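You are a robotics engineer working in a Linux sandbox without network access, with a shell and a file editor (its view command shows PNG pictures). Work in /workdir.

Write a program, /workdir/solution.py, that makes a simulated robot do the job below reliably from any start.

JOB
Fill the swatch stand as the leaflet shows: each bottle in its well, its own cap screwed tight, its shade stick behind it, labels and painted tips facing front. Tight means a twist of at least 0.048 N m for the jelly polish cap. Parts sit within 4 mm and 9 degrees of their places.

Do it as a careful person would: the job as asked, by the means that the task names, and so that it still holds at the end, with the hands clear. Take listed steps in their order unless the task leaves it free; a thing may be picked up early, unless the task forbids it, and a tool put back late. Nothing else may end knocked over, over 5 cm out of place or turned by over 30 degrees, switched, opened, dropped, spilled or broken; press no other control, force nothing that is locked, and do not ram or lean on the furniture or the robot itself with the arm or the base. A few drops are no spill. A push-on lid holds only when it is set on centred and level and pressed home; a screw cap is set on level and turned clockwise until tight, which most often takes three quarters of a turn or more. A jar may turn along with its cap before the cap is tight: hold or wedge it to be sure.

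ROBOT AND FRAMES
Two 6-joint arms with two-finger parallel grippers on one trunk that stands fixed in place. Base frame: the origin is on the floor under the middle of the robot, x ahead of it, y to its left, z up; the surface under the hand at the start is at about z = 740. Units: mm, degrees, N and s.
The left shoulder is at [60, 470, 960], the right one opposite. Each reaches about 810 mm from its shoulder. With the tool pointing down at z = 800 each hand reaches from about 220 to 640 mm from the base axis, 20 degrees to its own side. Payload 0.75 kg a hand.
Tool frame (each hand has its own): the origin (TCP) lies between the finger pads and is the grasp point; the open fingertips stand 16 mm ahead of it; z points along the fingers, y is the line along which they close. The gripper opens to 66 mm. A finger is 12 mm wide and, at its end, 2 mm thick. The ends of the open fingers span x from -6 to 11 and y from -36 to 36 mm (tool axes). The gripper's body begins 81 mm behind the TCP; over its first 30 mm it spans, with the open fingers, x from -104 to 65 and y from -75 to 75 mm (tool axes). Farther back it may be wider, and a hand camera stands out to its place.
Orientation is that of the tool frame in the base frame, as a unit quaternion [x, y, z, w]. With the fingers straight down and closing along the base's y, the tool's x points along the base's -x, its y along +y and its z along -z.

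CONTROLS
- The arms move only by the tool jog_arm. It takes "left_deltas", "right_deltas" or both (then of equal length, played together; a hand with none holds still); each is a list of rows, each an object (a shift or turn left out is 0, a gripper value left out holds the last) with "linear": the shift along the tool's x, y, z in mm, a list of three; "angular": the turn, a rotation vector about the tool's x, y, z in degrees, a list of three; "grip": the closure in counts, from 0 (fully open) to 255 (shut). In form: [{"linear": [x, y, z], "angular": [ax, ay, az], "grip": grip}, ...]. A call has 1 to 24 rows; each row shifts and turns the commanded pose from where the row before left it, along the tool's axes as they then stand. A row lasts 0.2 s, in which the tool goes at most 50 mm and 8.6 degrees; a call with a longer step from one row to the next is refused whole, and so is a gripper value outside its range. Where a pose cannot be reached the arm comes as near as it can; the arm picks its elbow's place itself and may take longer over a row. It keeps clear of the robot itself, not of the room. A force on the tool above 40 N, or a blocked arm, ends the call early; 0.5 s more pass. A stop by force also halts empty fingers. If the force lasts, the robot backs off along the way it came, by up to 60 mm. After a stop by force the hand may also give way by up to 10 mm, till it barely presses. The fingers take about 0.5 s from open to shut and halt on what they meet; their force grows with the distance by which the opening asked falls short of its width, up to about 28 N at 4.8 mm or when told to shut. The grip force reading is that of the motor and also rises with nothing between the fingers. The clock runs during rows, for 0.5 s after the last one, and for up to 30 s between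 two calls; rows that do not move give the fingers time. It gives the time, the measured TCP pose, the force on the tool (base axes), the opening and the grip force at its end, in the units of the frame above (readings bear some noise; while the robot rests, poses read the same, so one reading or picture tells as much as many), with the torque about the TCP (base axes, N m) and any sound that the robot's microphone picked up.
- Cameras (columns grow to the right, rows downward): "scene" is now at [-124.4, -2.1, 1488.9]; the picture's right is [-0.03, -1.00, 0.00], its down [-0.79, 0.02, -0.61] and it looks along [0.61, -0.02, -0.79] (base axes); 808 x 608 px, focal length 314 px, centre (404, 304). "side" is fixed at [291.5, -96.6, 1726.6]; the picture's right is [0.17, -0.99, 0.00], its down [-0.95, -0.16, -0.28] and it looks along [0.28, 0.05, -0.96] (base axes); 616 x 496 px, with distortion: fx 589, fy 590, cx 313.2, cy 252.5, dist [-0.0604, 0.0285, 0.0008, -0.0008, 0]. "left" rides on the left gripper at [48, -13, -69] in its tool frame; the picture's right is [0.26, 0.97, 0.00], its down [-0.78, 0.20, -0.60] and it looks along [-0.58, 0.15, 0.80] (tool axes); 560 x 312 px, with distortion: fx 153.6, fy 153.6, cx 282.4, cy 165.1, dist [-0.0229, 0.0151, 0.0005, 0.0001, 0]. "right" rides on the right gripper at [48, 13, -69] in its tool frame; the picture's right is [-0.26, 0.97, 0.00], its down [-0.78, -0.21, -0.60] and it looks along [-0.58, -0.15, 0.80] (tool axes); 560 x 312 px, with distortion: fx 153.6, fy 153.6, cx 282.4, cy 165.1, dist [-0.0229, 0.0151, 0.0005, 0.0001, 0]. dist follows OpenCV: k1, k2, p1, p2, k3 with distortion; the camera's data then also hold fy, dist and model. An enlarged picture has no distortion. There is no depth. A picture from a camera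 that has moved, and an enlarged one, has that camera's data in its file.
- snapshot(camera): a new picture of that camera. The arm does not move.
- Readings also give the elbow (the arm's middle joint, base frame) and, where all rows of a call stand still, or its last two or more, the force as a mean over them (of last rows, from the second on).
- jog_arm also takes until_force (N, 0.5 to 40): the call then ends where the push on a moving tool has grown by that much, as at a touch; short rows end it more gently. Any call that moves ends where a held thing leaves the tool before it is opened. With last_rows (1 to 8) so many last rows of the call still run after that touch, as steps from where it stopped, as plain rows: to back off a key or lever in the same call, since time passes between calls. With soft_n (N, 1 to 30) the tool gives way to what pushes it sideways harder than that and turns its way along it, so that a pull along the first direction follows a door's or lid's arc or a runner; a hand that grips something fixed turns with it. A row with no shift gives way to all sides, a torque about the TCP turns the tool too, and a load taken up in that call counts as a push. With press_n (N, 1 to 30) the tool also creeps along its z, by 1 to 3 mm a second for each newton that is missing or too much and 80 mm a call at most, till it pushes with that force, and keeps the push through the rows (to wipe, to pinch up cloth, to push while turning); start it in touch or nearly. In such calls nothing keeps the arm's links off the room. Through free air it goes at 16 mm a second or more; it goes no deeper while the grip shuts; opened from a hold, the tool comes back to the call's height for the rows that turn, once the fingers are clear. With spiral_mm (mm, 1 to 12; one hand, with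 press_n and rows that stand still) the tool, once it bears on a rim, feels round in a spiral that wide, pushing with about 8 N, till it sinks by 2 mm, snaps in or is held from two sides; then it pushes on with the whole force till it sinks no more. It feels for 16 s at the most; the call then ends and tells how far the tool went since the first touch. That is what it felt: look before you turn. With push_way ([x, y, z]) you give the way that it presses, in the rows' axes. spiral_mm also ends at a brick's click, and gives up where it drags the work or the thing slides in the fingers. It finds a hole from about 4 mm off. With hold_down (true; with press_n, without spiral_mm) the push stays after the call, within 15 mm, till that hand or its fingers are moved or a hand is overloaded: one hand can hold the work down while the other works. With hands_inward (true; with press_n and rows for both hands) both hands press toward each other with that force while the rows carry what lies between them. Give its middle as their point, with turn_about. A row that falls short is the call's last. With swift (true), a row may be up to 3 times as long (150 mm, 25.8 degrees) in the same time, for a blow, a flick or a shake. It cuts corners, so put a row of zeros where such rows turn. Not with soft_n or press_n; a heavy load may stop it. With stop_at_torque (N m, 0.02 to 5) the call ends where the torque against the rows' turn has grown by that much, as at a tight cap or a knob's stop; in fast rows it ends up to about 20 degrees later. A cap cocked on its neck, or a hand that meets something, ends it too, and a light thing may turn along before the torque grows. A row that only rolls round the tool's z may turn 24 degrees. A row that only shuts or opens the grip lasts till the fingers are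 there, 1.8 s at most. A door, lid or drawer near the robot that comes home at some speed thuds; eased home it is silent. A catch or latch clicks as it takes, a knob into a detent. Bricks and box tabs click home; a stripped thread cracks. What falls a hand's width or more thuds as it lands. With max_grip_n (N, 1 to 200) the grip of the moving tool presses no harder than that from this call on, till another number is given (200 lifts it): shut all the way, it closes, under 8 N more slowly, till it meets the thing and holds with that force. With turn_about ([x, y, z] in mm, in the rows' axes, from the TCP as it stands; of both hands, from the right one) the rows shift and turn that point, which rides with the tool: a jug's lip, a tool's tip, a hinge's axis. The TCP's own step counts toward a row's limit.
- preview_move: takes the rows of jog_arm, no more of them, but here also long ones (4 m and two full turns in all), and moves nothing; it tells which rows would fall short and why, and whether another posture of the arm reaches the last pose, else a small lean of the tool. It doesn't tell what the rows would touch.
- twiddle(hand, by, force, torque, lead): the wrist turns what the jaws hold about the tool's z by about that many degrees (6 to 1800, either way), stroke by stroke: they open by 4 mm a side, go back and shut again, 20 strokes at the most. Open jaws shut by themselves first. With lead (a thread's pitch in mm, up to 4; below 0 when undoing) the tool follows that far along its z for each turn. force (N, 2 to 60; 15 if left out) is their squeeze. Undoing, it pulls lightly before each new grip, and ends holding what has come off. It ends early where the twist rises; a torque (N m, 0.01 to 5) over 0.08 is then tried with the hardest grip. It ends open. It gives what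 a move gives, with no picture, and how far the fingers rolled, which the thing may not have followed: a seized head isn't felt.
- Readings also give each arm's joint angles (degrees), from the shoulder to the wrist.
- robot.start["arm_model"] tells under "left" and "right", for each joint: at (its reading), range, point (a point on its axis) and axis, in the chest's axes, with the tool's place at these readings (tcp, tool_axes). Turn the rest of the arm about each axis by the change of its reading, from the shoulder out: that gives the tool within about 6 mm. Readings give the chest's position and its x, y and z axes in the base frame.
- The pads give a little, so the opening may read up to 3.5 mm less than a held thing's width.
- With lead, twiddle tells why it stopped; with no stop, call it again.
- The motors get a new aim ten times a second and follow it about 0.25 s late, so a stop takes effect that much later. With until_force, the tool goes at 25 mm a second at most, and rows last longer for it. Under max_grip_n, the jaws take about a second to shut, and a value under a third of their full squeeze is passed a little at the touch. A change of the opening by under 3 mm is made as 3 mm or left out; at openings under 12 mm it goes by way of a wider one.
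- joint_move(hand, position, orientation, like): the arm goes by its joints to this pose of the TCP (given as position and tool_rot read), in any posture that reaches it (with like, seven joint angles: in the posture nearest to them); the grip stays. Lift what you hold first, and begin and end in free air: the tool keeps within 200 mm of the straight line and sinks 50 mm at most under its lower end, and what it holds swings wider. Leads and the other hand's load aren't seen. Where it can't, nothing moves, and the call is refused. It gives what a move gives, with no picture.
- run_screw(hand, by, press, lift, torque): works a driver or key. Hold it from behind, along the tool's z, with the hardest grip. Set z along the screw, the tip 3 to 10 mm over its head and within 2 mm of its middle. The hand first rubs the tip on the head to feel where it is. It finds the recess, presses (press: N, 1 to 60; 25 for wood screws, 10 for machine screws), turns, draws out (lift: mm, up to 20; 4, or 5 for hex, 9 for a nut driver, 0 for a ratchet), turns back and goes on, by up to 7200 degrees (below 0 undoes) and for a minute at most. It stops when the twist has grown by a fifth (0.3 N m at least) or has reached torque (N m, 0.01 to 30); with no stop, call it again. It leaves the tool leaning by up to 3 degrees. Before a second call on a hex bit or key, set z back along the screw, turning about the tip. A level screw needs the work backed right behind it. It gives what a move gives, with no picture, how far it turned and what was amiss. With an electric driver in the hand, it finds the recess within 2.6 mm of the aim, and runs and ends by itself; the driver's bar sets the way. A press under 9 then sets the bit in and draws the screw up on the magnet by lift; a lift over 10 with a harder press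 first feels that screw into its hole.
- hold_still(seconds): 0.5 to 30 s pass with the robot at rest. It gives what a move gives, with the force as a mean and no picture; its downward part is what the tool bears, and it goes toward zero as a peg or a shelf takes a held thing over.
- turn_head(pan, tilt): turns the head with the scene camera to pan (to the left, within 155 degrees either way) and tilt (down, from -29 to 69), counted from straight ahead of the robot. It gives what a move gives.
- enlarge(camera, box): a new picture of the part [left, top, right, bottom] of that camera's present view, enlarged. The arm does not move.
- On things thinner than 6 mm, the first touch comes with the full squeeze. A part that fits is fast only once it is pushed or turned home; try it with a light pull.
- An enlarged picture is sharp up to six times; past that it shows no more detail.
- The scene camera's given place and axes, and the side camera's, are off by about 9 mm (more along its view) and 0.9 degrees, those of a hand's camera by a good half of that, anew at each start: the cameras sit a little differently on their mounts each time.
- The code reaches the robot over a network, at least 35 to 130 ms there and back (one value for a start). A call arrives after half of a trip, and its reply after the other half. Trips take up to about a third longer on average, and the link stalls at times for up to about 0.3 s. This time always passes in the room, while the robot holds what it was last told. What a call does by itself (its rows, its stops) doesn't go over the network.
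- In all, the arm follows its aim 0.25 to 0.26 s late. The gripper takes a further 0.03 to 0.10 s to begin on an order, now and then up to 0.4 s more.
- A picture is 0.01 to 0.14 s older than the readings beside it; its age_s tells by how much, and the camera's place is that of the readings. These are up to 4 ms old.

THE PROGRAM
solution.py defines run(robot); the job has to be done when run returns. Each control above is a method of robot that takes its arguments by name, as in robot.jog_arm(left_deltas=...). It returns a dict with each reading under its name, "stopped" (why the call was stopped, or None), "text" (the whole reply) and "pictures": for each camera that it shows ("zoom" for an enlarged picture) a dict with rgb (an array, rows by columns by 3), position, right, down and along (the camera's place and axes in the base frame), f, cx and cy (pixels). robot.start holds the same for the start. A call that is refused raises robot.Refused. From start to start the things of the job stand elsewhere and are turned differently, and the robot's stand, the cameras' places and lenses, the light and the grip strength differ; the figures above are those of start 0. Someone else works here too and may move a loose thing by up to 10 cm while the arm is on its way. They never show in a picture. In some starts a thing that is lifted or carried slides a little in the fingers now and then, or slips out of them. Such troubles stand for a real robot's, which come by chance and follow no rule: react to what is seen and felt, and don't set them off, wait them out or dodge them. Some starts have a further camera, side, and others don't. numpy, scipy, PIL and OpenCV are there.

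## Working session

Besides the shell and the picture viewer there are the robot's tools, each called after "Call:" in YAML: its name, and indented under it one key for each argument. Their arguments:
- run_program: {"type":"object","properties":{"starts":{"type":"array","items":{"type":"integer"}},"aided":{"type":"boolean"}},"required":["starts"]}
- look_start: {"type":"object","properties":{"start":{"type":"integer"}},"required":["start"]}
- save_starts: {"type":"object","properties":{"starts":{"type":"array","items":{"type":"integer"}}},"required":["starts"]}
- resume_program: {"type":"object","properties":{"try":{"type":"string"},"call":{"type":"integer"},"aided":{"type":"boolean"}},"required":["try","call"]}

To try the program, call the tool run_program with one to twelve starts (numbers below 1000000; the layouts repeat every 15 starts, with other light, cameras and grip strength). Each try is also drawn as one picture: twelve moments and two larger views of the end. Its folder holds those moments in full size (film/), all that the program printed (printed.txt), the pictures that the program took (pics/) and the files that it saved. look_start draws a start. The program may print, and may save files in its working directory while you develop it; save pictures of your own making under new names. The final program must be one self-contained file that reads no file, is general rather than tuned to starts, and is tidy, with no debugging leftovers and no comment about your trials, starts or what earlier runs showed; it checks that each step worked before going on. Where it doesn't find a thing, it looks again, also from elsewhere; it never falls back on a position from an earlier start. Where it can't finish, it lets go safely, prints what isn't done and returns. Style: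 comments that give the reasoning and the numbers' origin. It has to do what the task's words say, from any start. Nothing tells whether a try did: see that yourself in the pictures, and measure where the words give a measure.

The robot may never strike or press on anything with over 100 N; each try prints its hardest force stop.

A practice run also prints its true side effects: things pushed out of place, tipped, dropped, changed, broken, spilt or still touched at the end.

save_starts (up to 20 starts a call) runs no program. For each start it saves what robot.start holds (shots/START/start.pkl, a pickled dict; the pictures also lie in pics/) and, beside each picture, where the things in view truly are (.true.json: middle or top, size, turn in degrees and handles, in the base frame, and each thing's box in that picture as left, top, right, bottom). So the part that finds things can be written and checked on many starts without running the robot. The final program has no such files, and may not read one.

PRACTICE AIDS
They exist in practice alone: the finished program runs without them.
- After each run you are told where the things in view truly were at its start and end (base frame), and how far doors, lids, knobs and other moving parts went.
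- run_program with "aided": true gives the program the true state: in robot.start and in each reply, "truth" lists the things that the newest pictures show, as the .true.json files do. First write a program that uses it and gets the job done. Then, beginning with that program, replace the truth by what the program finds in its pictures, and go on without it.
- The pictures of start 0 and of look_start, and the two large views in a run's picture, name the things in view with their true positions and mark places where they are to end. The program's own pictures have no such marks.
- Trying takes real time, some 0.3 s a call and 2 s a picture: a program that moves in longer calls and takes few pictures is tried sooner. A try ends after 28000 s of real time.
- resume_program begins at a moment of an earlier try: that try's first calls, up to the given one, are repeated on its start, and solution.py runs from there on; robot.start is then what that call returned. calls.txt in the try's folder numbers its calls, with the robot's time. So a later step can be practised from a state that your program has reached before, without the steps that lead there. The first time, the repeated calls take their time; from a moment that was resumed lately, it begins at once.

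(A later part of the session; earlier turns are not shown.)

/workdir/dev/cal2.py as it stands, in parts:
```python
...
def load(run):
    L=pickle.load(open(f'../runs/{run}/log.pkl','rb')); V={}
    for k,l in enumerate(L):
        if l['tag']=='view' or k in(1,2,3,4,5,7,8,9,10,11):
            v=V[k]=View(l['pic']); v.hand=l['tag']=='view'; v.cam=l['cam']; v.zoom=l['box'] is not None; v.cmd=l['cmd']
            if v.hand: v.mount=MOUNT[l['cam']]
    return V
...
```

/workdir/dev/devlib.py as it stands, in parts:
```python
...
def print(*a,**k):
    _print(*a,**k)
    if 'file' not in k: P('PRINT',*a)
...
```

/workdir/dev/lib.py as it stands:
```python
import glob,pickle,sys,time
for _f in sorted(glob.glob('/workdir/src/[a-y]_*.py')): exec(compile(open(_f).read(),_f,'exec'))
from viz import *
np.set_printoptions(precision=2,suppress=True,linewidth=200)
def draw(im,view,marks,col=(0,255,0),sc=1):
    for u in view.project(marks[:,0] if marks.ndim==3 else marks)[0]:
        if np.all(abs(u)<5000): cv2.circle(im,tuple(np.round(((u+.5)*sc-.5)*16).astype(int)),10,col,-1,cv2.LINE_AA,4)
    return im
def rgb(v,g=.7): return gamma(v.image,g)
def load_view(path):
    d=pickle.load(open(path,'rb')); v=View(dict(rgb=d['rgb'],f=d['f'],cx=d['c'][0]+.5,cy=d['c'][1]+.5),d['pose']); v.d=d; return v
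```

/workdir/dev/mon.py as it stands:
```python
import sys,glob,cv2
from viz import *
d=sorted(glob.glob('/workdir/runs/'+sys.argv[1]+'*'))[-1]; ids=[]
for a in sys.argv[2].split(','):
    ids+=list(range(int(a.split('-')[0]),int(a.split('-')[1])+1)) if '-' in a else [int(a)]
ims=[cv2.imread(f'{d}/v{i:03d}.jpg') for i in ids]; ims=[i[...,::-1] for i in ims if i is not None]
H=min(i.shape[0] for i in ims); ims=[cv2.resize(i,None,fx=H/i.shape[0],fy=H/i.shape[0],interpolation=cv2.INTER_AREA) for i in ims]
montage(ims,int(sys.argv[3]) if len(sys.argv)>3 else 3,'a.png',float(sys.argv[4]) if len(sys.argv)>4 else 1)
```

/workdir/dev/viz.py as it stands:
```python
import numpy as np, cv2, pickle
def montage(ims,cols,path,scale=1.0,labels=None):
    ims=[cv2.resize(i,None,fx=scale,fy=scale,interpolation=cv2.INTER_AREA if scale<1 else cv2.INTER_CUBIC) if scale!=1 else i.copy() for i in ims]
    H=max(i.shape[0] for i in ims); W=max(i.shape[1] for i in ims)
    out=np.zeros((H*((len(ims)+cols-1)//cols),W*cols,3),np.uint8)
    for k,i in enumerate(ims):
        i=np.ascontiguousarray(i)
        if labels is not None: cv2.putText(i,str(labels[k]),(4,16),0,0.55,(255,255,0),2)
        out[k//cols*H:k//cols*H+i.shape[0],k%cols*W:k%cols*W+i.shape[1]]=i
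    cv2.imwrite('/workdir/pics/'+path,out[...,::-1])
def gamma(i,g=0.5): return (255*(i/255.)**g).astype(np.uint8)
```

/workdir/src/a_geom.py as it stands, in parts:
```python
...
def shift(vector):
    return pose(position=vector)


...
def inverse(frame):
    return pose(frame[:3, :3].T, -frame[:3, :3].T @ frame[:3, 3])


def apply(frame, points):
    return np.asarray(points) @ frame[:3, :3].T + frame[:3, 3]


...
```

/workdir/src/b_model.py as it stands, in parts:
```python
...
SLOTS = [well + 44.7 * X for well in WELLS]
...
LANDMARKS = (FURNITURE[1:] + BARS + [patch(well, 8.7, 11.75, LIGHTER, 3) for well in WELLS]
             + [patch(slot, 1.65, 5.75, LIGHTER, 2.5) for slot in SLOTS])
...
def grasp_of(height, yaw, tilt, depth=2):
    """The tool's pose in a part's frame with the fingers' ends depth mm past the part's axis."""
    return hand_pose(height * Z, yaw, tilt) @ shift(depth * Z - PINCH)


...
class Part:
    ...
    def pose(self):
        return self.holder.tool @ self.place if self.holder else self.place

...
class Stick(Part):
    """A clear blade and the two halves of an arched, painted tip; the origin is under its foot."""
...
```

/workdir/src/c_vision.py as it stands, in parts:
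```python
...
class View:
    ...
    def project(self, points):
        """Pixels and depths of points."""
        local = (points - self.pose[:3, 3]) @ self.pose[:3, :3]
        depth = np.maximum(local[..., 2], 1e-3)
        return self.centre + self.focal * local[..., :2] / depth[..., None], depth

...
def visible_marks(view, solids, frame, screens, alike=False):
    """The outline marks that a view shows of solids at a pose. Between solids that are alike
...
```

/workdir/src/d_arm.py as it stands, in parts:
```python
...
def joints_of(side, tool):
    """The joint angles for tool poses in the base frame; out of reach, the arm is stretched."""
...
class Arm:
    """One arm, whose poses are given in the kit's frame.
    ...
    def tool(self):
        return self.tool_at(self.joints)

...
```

```bash
cd /workdir/runs; for d in 016_*; do echo $d takes $(grep -c "^  shut" $d/out.txt) $(grep "^END" $d/out.txt); done; grep -l "left the tool" */out.txt */printed.txt 2>/dev/null; grep -h "left the tool\|thud" 016_*/out.txt | grep '!!' | cut -c1-220; sed -n '709,719p;742,756p' 016_start120/out.txt | cut -c1-200 | sed 's/  */ /g'; ls 016_start120 | grep -v "^v[0-9]\|^ck" | head -20
```

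```text
016_start120 takes 44 END #5414 clock 9257 real 13266 cpu 4457 pics 2388
016_start123 takes 46 END #3807 clock 7064 real 9736 cpu 2654 pics 1107
016_start128 takes 45 END #5228 clock 9580 real 13547 cpu 3889 pics 1974
016_start131 takes 15 END #896 clock 1400 real 1468 cpu 60 pics 181
016_start120/out.txt
016_start123/out.txt
016_start128/out.txt
016_start120/printed.txt
016_start123/printed.txt
016_start128/printed.txt
   !! 2116 jog_arm stopped in row 5 (right hand): the held thing left the tool; the commanded pose is now the measured one ['heard: thud']
   !! 2197 jog_arm stopped in row 16 (left hand): the held thing left the tool; the commanded pose is now the measured one ['heard: thud, thud']
   !! 769 jog_arm None ['heard: thud']
   !! 2404 jog_arm stopped in row 3 (right hand): the held thing left the tool; the commanded pose is now the measured one []
   !! 2698 jog_arm None ['heard: thud']
   !! 3378 jog_arm stopped in row 5 (right hand): the held thing left the tool; the commanded pose is now the measured one []
   !! 3259 jog_arm stopped in row 1 (left hand): the held thing left the tool; the commanded pose is now the measured one []
TAKE stick 03 Ice #2094 clock 2848 real 3589 cpu 437
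 plan right tilt 42 res 23 [-38. -5. -20. -90. 43. -3.] cpu 0.0
 see 550 #2096 kit 0.79 2.6 0.99 d [ 1.2 2.5 0.4 0.4 0.5 -3.3] at [-38.1 -4.9 -23.5 -90.8 41.9 1.9] TRUE-est [-8. -6. -0.4] y66.0 t90
 see 551 #2102 kit 0.83 2.4 0.99 d [-0. -1.1 -0.1 -0.4 -0.3 2. ] at [-38.5 -5.2 -21.6 -90.7 42.1 0.1] TRUE-est [-7.6 -5.8 -1.5] y66.0 t90
 see 552 #2106 kit 0.78 2.5 0.96 d [ 0.2 0.1 0. -0.5 -0.3 -0.4] at [-39. -5.5 -22. -90.7 42. 0.5] TRUE-est [-7.1 -5.5 -1.3] y66.0 t90
 shut 10.20 22.20
 held 553 #2115 kit 0.69 1.9 0.92 d [ 0. 0.9 3.2 1.5 2.5 -0.9] at [-38.7 -2.8 8. -93. 36.6 2.3] TRUE-est [-7.3 -6.5 -0.2] y70.0 t90
PUT stick 03 Ice {'regrip': True} #2115 clock 2871 real 3612 cpu 438
 plan right tilt 41 res 19 [-39. -5. -23. -91. 42. 0.] cpu 0.3
 !! 2116 jog_arm stopped in row 5 (right hand): the held thing left the tool; the commanded pose is now the measured one ['heard: thud']
PRINT Trying again, since the right arm was stopped: stopped in row 5 (right hand): the held thing left the tool; the commanded pose is now the measured one.
TAKE stick 04 Blush #2178 clock 2972 real 3813 cpu 537
 plan left tilt 58 res 17 [ 83. 280. -22. -3. 1. 3.] cpu 0.4
 see 598 #2181 kit 0.00 1.6 0.92 d [ 0.4 0.7 0.3 1.9 -3.8 0.6] at [ 84.7 276.3 -21.8 -1.8 0.5 3. ] TRUE-est [-1.6 3.3 -0.1] y-90.0 t4
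 see 599 #2188 kit 1.00 5.5 0.88 d [-0.1 -0. 1.4 -2.4 4.3 -0. ] at [ 82.3 280.6 -21.8 -1.9 0.5 4.4] TRUE-est [ 0.8 -1.1 -0.1] y-90.0 t4
 see 600 #2191 kit 1.00 1.3 0.79 d [-0.1 0.2 -0.1 0. -0. 0.1] at [ 82.4 280.6 -21.8 -1.7 0.6 4.3] TRUE-est [ 0.6 -1.1 -0.2] y-90.0 t4
 shut 9.60 23.90
 held 601 #2195 kit 0.00 1.4 0.77 d [ 0.2 -2.3 -0.1 5.3 0.6 -0.3] at [ 87.8 281.2 9.7 -4.1 0.3 4.3] TRUE-est [-1.7 -1.5 0.4] y-90.0 t3
PUT stick 04 Blush {'regrip': False} #2195 clock 3017 real 3838 cpu 538
 plan left tilt 36 res 17 [-39. -21. -23. -91. 42. 0.] cpu 0.4
 !! 2197 jog_arm stopped in row 16 (left hand): the held thing left the tool; the commanded pose is now the measured one ['heard: thud, thud']
PRINT Trying again, since the left arm was stopped: stopped in row 16 (left hand): the held thing left the tool; the commanded pose is now the measured one.
RECOVER #2197 clock 3028 real 3851 cpu 539
LOOK_ROUND #2201 clock 3034 real 3855 cpu 539
FIND #2207 [602, 603, 604] b1:8[ 31 116 11 -99 -13 2] b2:5[-19 65 9 100 2 -6] b3:6[15 18 0 0 0 86] b4:10[ -3 -27 -13 -2 1 3] b5:10[ -3 -73 -14 -2 0 1] b6:10[ -2 -119 -13 -1 
FIND #2215 [605, 606, 607, 608, 609, 610, 611, 612] c3:- s4:5[ -6 512 -32 38 -93 2]
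calls.txt
film
film.png
out.txt
pics
printed.txt
solution.py
```

```bash
cd /workdir/runs; grep -B4 "!!.*\(left the tool\|thud\)" 016_start123/out.txt 016_start128/out.txt -h | cut -c1-190 | sed 's/  */ /g'; sed -n '2192,2200p' 016_start120/calls.txt | cut -c1-200; tail -30 016_start120/printed.txt | cut -c1-300 | grep -v "^Trying"
```

```text
LOOK_ROUND #764 clock 1186 real 1423 cpu 97
FIND #768 [149, 150, 151] b1:10 b2:10 b3:10 b4:10 b5:10 b6:10 c1:8 c3:9 c4:9 c5:8 c6:9 s1:9 s2:9 s3:8 s4:9 s5:8 s6:8
TAKE cap 03 Ice #768 clock 1186 real 1445 cpu 108
 plan right tilt 36 res 21 [ -60. -191. 6. -2. 1. 77.] cpu 0.0
 !! 769 jog_arm None ['heard: thud']
--
 held 501 #2391 kit 0.88 0.5 0.81 d [-0.1 0.3 -0. -1.2 -0.3 0.5] at [ 44.9 -114.7 0.8 -0.1 -0. -0.2] TRUE-est [-17.3 0.8 -0.8] y-106.0 t3
 held 502 #2399 kit 0.89 0.5 0.83 d [ 0.1 -0.1 -0.3 -0.3 0.4 -0.1] at [ 43.5 -115. 5.1 -0. -0.6 -0.6] TRUE-est [-16. 0.5 -1.1] y-107.0 t3
 press [ 0. -0.6 -0.1 1.8 0.7 6.6] z 0.6
 held 503 #2401 kit 0.85 0.2 0.83 d [ 0. 0.3 -0. -0.8 0.2 0.2] at [ 44.7 -114.1 0.8 -0.3 -0. -0.1] TRUE-est [-16.9 0.2 -0.8] y-108.0 t3
 !! 2404 jog_arm stopped in row 3 (right hand): the held thing left the tool; the commanded pose is now the measured one []
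--
LOOK_ROUND #2693 clock 4863 real 6788 cpu 1545
FIND #2697 [634, 635, 636] b1:6[-19 113 12 98 7 -18] b2:8 b3:4 b4:7[-12 -22 11 98 -8 -19] b5:6[-10 -67 9 99 -13 -4] b6:6[ -11 -112 10 98 -19 -10] c1:5[ 12 115 10 99 15 -
TAKE stick 01 Snow #2697 clock 4863 real 6817 cpu 1563
 plan left tilt 45 res 19 [ 41. 114. -17. 5. 0. 1.] cpu 0.0
 !! 2698 jog_arm None ['heard: thud']
--
 held 785 #3356 kit 0.81 1.8 0.82 d [-0.1 -0.9 0.1 -0.7 0.3 0.4] at [ 42.6 -25.5 1.8 0.2 0.7 0.1] TRUE-est [-11.2 -1.1 -1.7] y-87.0 t3
 held 786 #3363 kit 0.83 1.4 0.80 d [ 0. -0.4 0. -0.8 -0.1 0.4] at [ 44.2 -22.5 2.5 -0.8 -0.4 0.1] TRUE-est [-11.1 -1.1 -2.5] y-87.0 t3
 held 787 #3370 kit 0.85 1.1 0.76 d [ 0. -0.4 0.1 -0.3 0.2 0.9] at [ 43.5 -23.5 3.1 -0.5 0.1 -0.2] TRUE-est [-10.6 -0.5 -2.1] y-87.0 t3
 held 788 #3377 kit 0.83 1.0 0.79 d [-0. -0.2 0.1 -0.7 0. 0.4] at [ 43.4 -23.5 3.2 -0.4 0.3 -0.1] TRUE-est [-10.6 -0.8 -3.2] y-87.0 t3
 !! 3378 jog_arm stopped in row 5 (right hand): the held thing left the tool; the commanded pose is now the measured one []
--
LOOK_ROUND #3252 clock 5857 real 7251 cpu 1588
FIND #3258 [912, 913, 914] b1:5[ -72 -288 -24 0 0 179] b2:7[-18 68 12 98 2 -20] b3:4 b4:5[-14 -26 8 100 0 -1] b5:4 b6:4 c1:8[ 3 113 8 99 10 4] c2:9[ 4 68 8 100 
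PUT stick 02 Coral {'regrip': False} #3258 clock 5864 real 7297 cpu 1617
 plan left tilt 66 res 24 [ 45. 69. -18. 0. 0. 0.] final cpu 0.0
 !! 3259 jog_arm stopped in row 1 (left hand): the held thing left the tool; the commanded pose is now the measured one []
2192 3013.1 s jog_arm
2193 3014.7 s jog_arm
2194 3017.4 s jog_arm
2195 3017.5 s enlarge
2196 3023.9 s jog_arm
2197 3028.0 s jog_arm
2198 3028.8 s jog_arm
2199 3029.7 s jog_arm
2200 3032.9 s jog_arm
Not done: bottle 01 Snow, bottle 02 Coral, bottle 03 Ice, bottle 04 Blush, bottle 05 Dusk, bottle 06 Reef, cap 01 Snow, cap 02 Coral, cap 03 Ice, cap 04 Blush, cap 05 Dusk, cap 06 Reef, stick 01 Snow, stick 02 Coral, stick 03 Ice, stick 04 Blush, stick 05 Dusk
```

```bash
cd /workdir/dev; python mon.py 016_start120 600,601,553,602 2 1.0
```

```text
(no output)
```

View /workdir/pics/a.png

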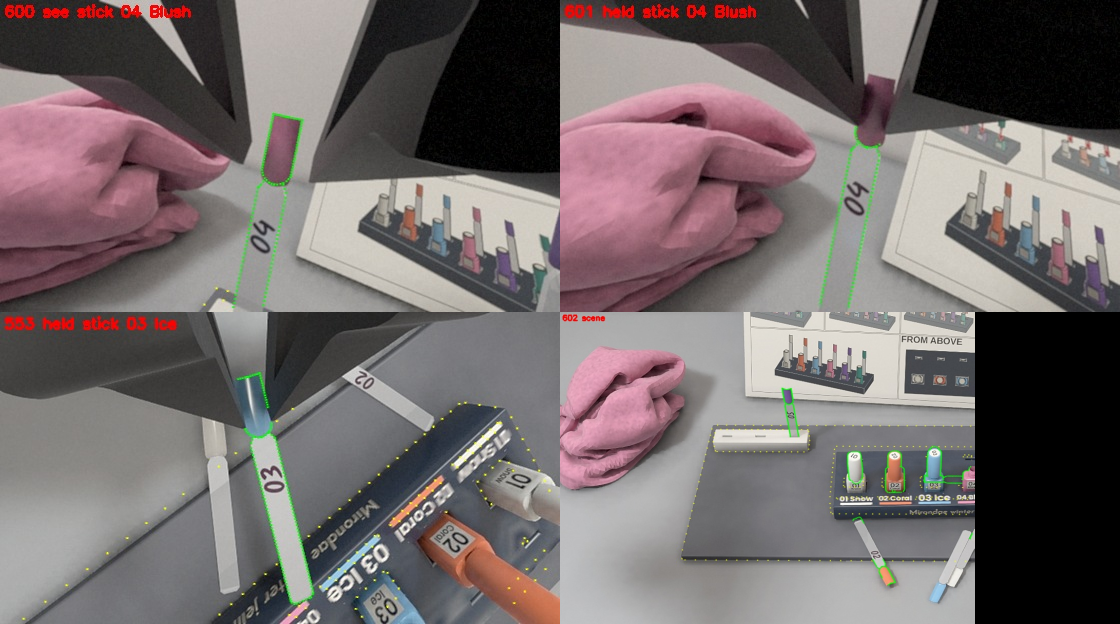

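```bash
cd /workdir/dev; cat > q1.py <<'E'
from lib import *
ims=[]
for i in (228,229,230,231,234,235,689,690):
    v=load_view(f'../runs/016_start120/v{i:03d}.pkl'); st=v.d['state']
    k=12 if i<600 else 16
    p=st['parts'][k]; S=Stick(k-12)
    a=st['arms'][p['holder']=='right']; tool=v.pose@inverse(a['mount']); T=tool@p['place']
    c=v.project(SLOTS[k-12])[0].astype(int); sc=7
    im=cv2.resize(rgb(v,.5),None,fx=sc,fy=sc,interpolation=cv2.INTER_CUBIC)
    for s in LANDMARKS: draw(im,v,s.marks[:,0],(255,255,0),sc)
    draw(im,v,visible_marks(v,S.solids,T,[],True),(0,255,0),sc)
    pad=cv2.copyMakeBorder(im,300,300,300,300,0)
    ims.append(pad[c[1]*sc+300-130:c[1]*sc+300+170,c[0]*sc+300-170:c[0]*sc+300+170][::-1,::-1])
    print(i,T[:3,3],v.pose[:3,3],v.focal)
montage(ims,4,'a.png',1,(228,229,230,231,234,235,689,690))
E
python q1.py
```

```text
Traceback (most recent call last):
  File "/workdir/dev/q1.py", line 4, in <module>
    v=load_view(f'../runs/016_start120/v{i:03d}.pkl'); st=v.d['state']
  File "/workdir/dev/lib.py", line 11, in load_view
    d=pickle.load(open(path,'rb')); v=View(dict(rgb=d['rgb'],f=d['f'],cx=d['c'][0]+.5,cy=d['c'][1]+.5),d['pose']); v.d=d; return v
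                  ~~~~^^^^^^^^^^^
FileNotFoundError: [Errno 2] No such file or directory: '../runs/016_start120/v228.pkl'
```

View /workdir/pics/a.png

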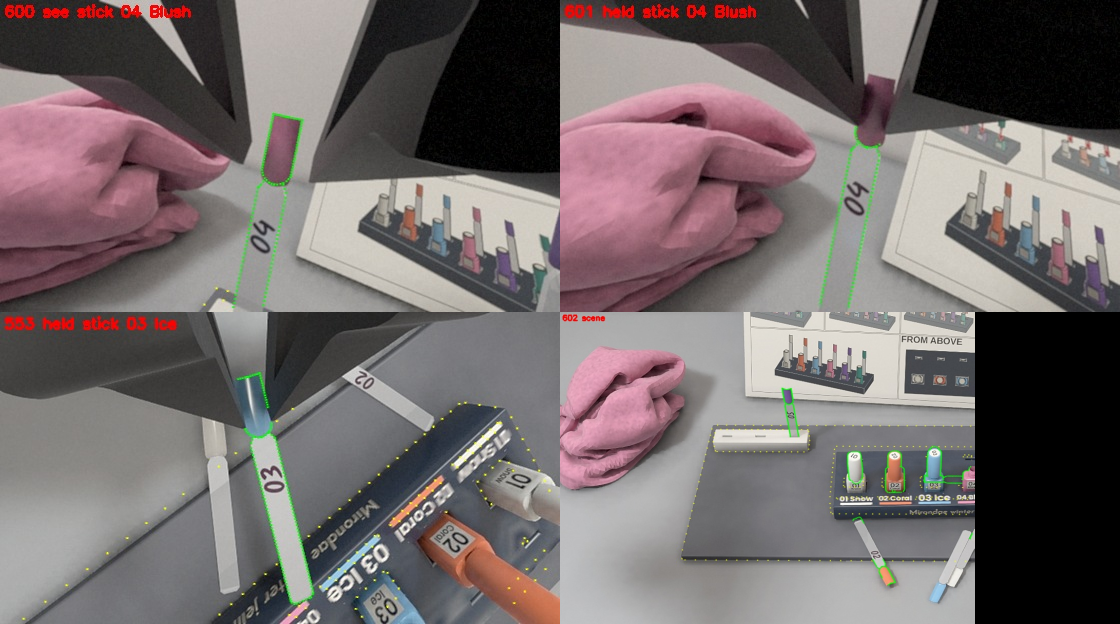

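```bash
cd /workdir/dev; python mon.py 016_start120 228,229,230,231 2 1.4; ls ../runs/016_start120/pics | head -3;  ls ../runs/016_start120/pics | wc -l
```

```text
0
```

View /workdir/pics/a.png

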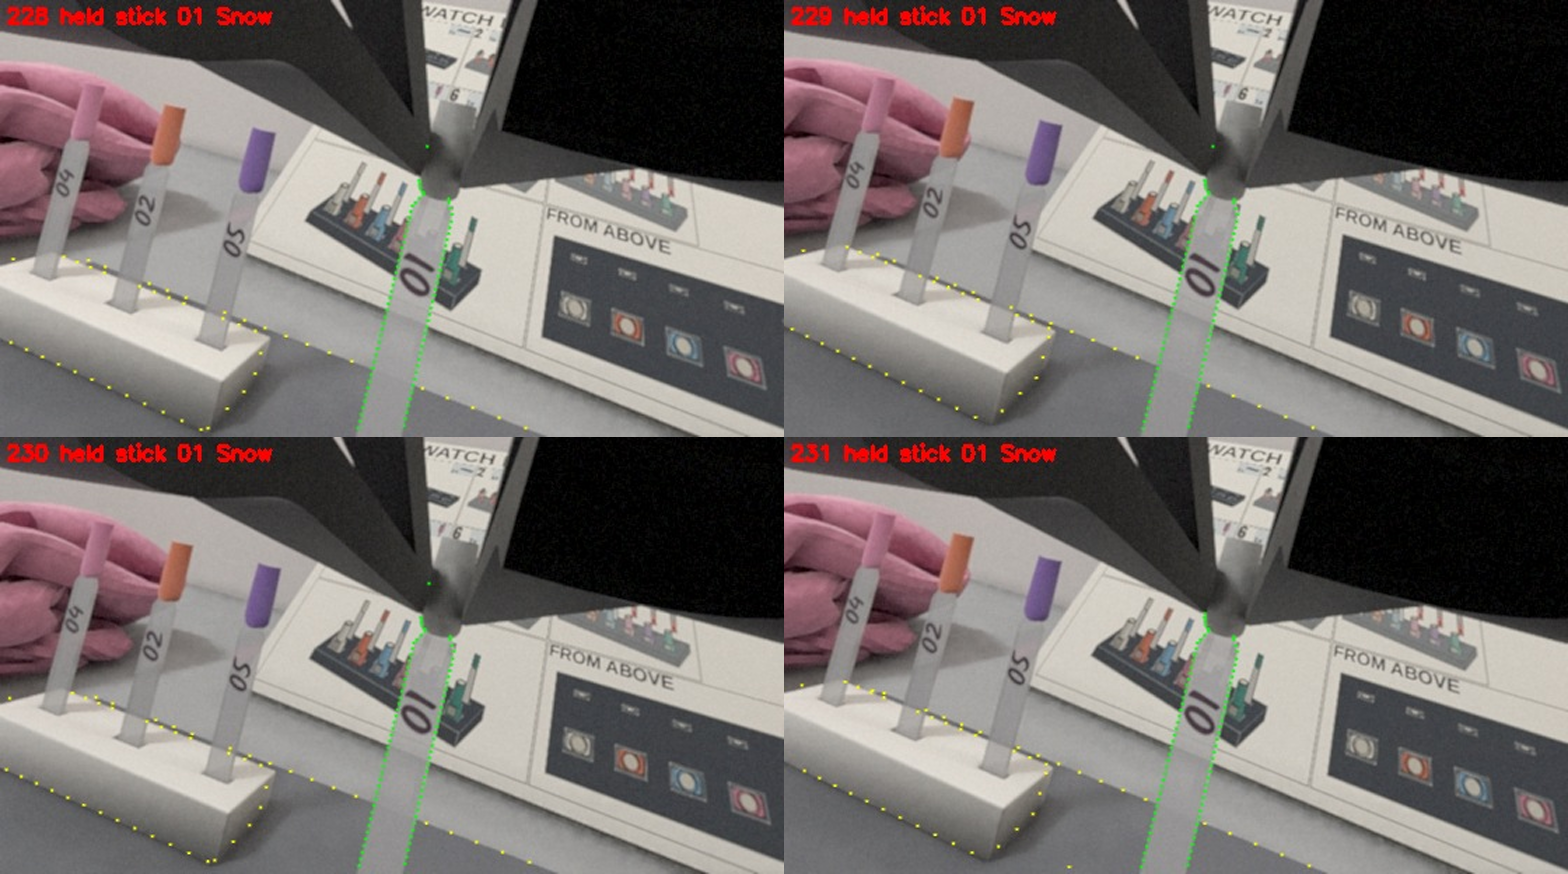

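```bash
cd /workdir/dev; cat x3.py x4.py; cat > q2.py <<'E'
from lib import *
st=pickle.load(open('../shots/0/start.pkl','rb'))
class R: start=st
for hand,side in (('left',1),):
    a=Arm(R,hand); pic=st['pictures'][hand]
    for h in (87,70,62):
        s=''
        for t in (28,36,44,52,60,68,75):
            cam=grasp_of(h,0,t,3)@a.mount; l=apply(inverse(cam),0*Z); px=pic['f']*l[:2]/l[2]+(pic['cx'],pic['cy'])
            s+=' t%d:%4.0f,%4.0f'%(t,*px)
        print(h,s)
for name,o in (('nom',(533.5,-48,772)),('+50',(583.5,-48,772)),('-50y',(533.5,-98,772))):
  for h in (70,):
    for i in range(6):
        s=''
        for side in (1,-1):
            e=[joints_of(side,shift(np.array(o)+SLOTS[i])@grasp_of(h,-side*y,t,3))[2] for y in (0,15) for t in (36,44,52,60,68)]
            if max(e)>30: s+=' %s '%('L' if side>0 else 'R')+' '.join('%3.0f'%x for x in e)
        print(name,h,i+1,s)
E
python q2.py
```

```text
def run(robot):
    R[0]=Proxy(robot); rb=R[0]; D=[]; E=[]
    arms=[Arm(rb,'left'),Arm(rb,'right')]
    MID=np.array([0,.6,.3,0,0,0]); H=np.array([.12,1.15,.5,.1,.15,.08])
    def Q(a): return np.delete(a.reply[a.hand+'_joint angles'],2)
    def raw(a,path):
        rows=[]
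        for c in path: rows+=a.rows_to(chain(a.side,c)[0])
        a.jog(rows+[{}])
    def go(a,c,n=None):
        s=joints_of(a.side,a.aim); n=n or 2+int(abs(c-s).max()/4); raw(a,[s+k*(c-s) for k in eased(n)])
    lin=lambda n:np.arange(1,n+1)/n
    for a in arms: go(a,a.parked)
    for a in arms:
        S=a.side; F=np.array
        for pos,yaw,tilt in (((473,280*S,880),0,30),((578,70*S,895),0,56),((628,21*S,895),0,68),((533,-21*S,880),-20*S,44)):
            T=hand_pose(pos,yaw,tilt)@shift(-PINCH); q=joints_of(S,T); P(a.hand,pos,yaw,tilt,q)
            up=joints_of(S,above(T,12))-q; sg=np.where(up<0,-1,1)
            go(a,q-MID+sg*5*F([.5,1,1,1,1,1]))
            for way in(-1,1,-1):
                s=joints_of(S,a.aim); c=q-MID+sg*(way+1)*2.5*F([.5,1,1,1,1,1]); raw(a,[s+e*(c-s) for e in lin(4)]); D.append((a.hand,way*sg,joints_of(S,a.aim),Q(a),a.reading))
            P('  lag dn',(D[-1][3]-D[-1][2]).round(2),'up',(D[-2][3]-D[-2][2]).round(2),'W',(sg*((D[-1][3]-D[-1][2])-(D[-2][3]-D[-2][2]))).round(2))
            up=sg*np.maximum(abs(up),[.25,.8,.8,.6,.6,.6]); pt=apply(inverse(T),F(pos)-(87 if tilt>50 else 40)*Z)
            for mode in(0,1):
              out=[]
              for k in range(7):
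                goal=T; q=joints_of(S,goal)
                true_aim=a.aim; a.aim=chain(S,a.joints-MID-sg*H)[0]
                believed=a.aim; s=a.joints
                path=[s+e*(q+up-s)-MID+sg*H for e in lin(2)]+[q+up-e*up-MID-sg*H for e in lin(3)]
                if mode: path+=[path[-1]+F([0,0,0,0,0,1.5]),path[-1]]
                raw(a,path)
                m=twist_between(goal,a.reading,pt); line='%.1f,%.1f,%.1f'%tuple(m[3:]); E.append((a.hand,pos,mode,k,m,Q(a)))
                if k in(2,4,6):
                    for _ in range(2):
                        r0=a.reading; a.jog(a.rows_to(above(a.aim,-4))+(a.rows_to(a.aim@pose(turn(1.5*Z)))+a.rows_to(a.aim@pose(turn(-1.5*Z))) if mode else [])+[{}]); line+=' >%.1f,%.1f,%.1f'%tuple(twist_between(r0,a.reading,pt)[3:])
                a.aim=true_aim@inverse(believed)@a.aim
                out.append(line)
              P('  ',mode,' | '.join(out))
        go(a,joints_of(S,hand_pose((400,S*150,950)))); go(a,a.parked)
    pickle.dump((D,E),open('D.pkl','wb'))


def run(robot):
    R[0]=Proxy(robot); rb=R[0]; np.set_printoptions(precision=2)
    arms=[Arm(rb,'left'),Arm(rb,'right')]
    def Q(a): return np.delete(a.reply[a.hand+'_joint angles'],2)
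    def raw(a,Ts):
        a.jog([r for T in Ts for r in a.rows_to(T)]+[{}])
    def go(a,c,n=None):
        s=joints_of(a.side,a.aim); n=n or 2+int(abs(c-s).max()/4); raw(a,[chain(a.side,s+k*(c-s))[0] for k in eased(n)])
    for a in arms: go(a,a.parked)
    a=arms[0]
    T=hand_pose((578,70,915),0,56)@shift(-PINCH); go(a,joints_of(1,above(T,30)))
    def rec(tag): P(tag,Q(a)-joints_of(1,a.aim),twist_between(a.aim,a.reading)[[3,4,5,0,1,2]].round(1))
    for k in range(6):
        raw(a,[above(T,h) for h in(20,40,30,20,10,0)]); rec('same')
    for k in range(10):
        raw(a,[shift((.25*k,0,h))@T for h in(20,40,30,20,10,0)]); rec('shift')
    raw(a,[above(T,h) for h in(20,40,30,20)])
    for k in range(20):
        raw(a,[above(T,19-k)]); rec('down')
    for k in range(16):
        raw(a,[shift((-.5*k,0,0))@T]); rec('back')
    P(a.reply['text'])
87  t28: 295,  59 t36: 300,  44 t44: 305,  27 t52: 311,   9 t60: 318, -12 t68: 327, -36 t75: 336, -60
70  t28: 293,  71 t36: 297,  60 t44: 301,  47 t52: 306,  34 t60: 311,  21 t68: 317,   7 t75: 322,  -6
62  t28: 292,  78 t36: 296,  68 t44: 299,  57 t52: 303,  47 t60: 307,  36 t68: 312,  25 t75: 316,  17
nom 70 1  L  52  60  67  71  74  61  70  77  82  85 R  12  12  12  12  12  12  12  12  30  39
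nom 70 2  L  24  41  50  56  59  44  56  64  70  74 R  12  12  17  33  39  12  36  48  56  61
nom 70 3  L  12  12  12  29  36  12  33  46  54  59 R  29  43  52  57  61  46  57  65  71  75
nom 70 4  L  12  12  12  12  12  12  12  12  26  36 R  53  62  68  72  75  62  71  78  83  86
nom 70 5  R  68  75  80  84  87  74  82  88  93  96
nom 70 6  R  78  85  90  94  96  83  91  96 101 104
+50 70 1  L  19  41  51  57  61  40  54  63  69  74
+50 70 2  L  12  12  21  36  42  12  33  47  55  60 R  12  12  12  12  12  12  12  12  35  43
+50 70 3  L  12  12  12  12  12  12  12  12  33  41 R  12  12  26  38  44  12  35  49  57  62
+50 70 4  R  25  43  52  58  62  42  55  64  70  74
+50 70 5  R  50  60  67  72  75  58  68  75  81  85
+50 70 6  R  63  71  78  82  85  69  77  84  89  93
-50y 70 1  L  18  39  48  54  58  42  54  63  69  73 R  12  12  24  36  41  12  38  50  57  62
-50y 70 2  L  12  12  12  25  33  12  30  44  53  58 R  32  45  53  59  62  47  59  67  72  76
-50y 70 3  L  12  12  12  12  12  12  12  12  20  33 R  55  63  69  74  76  63  72  79  84  87
-50y 70 4  R  69  76  81  85  88  75  83  89  94  97
-50y 70 5  R  79  86  91  95  97  84  91  97 102 105
-50y 70 6  R  88  94  99 103 105  91  98 104 108 111
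```

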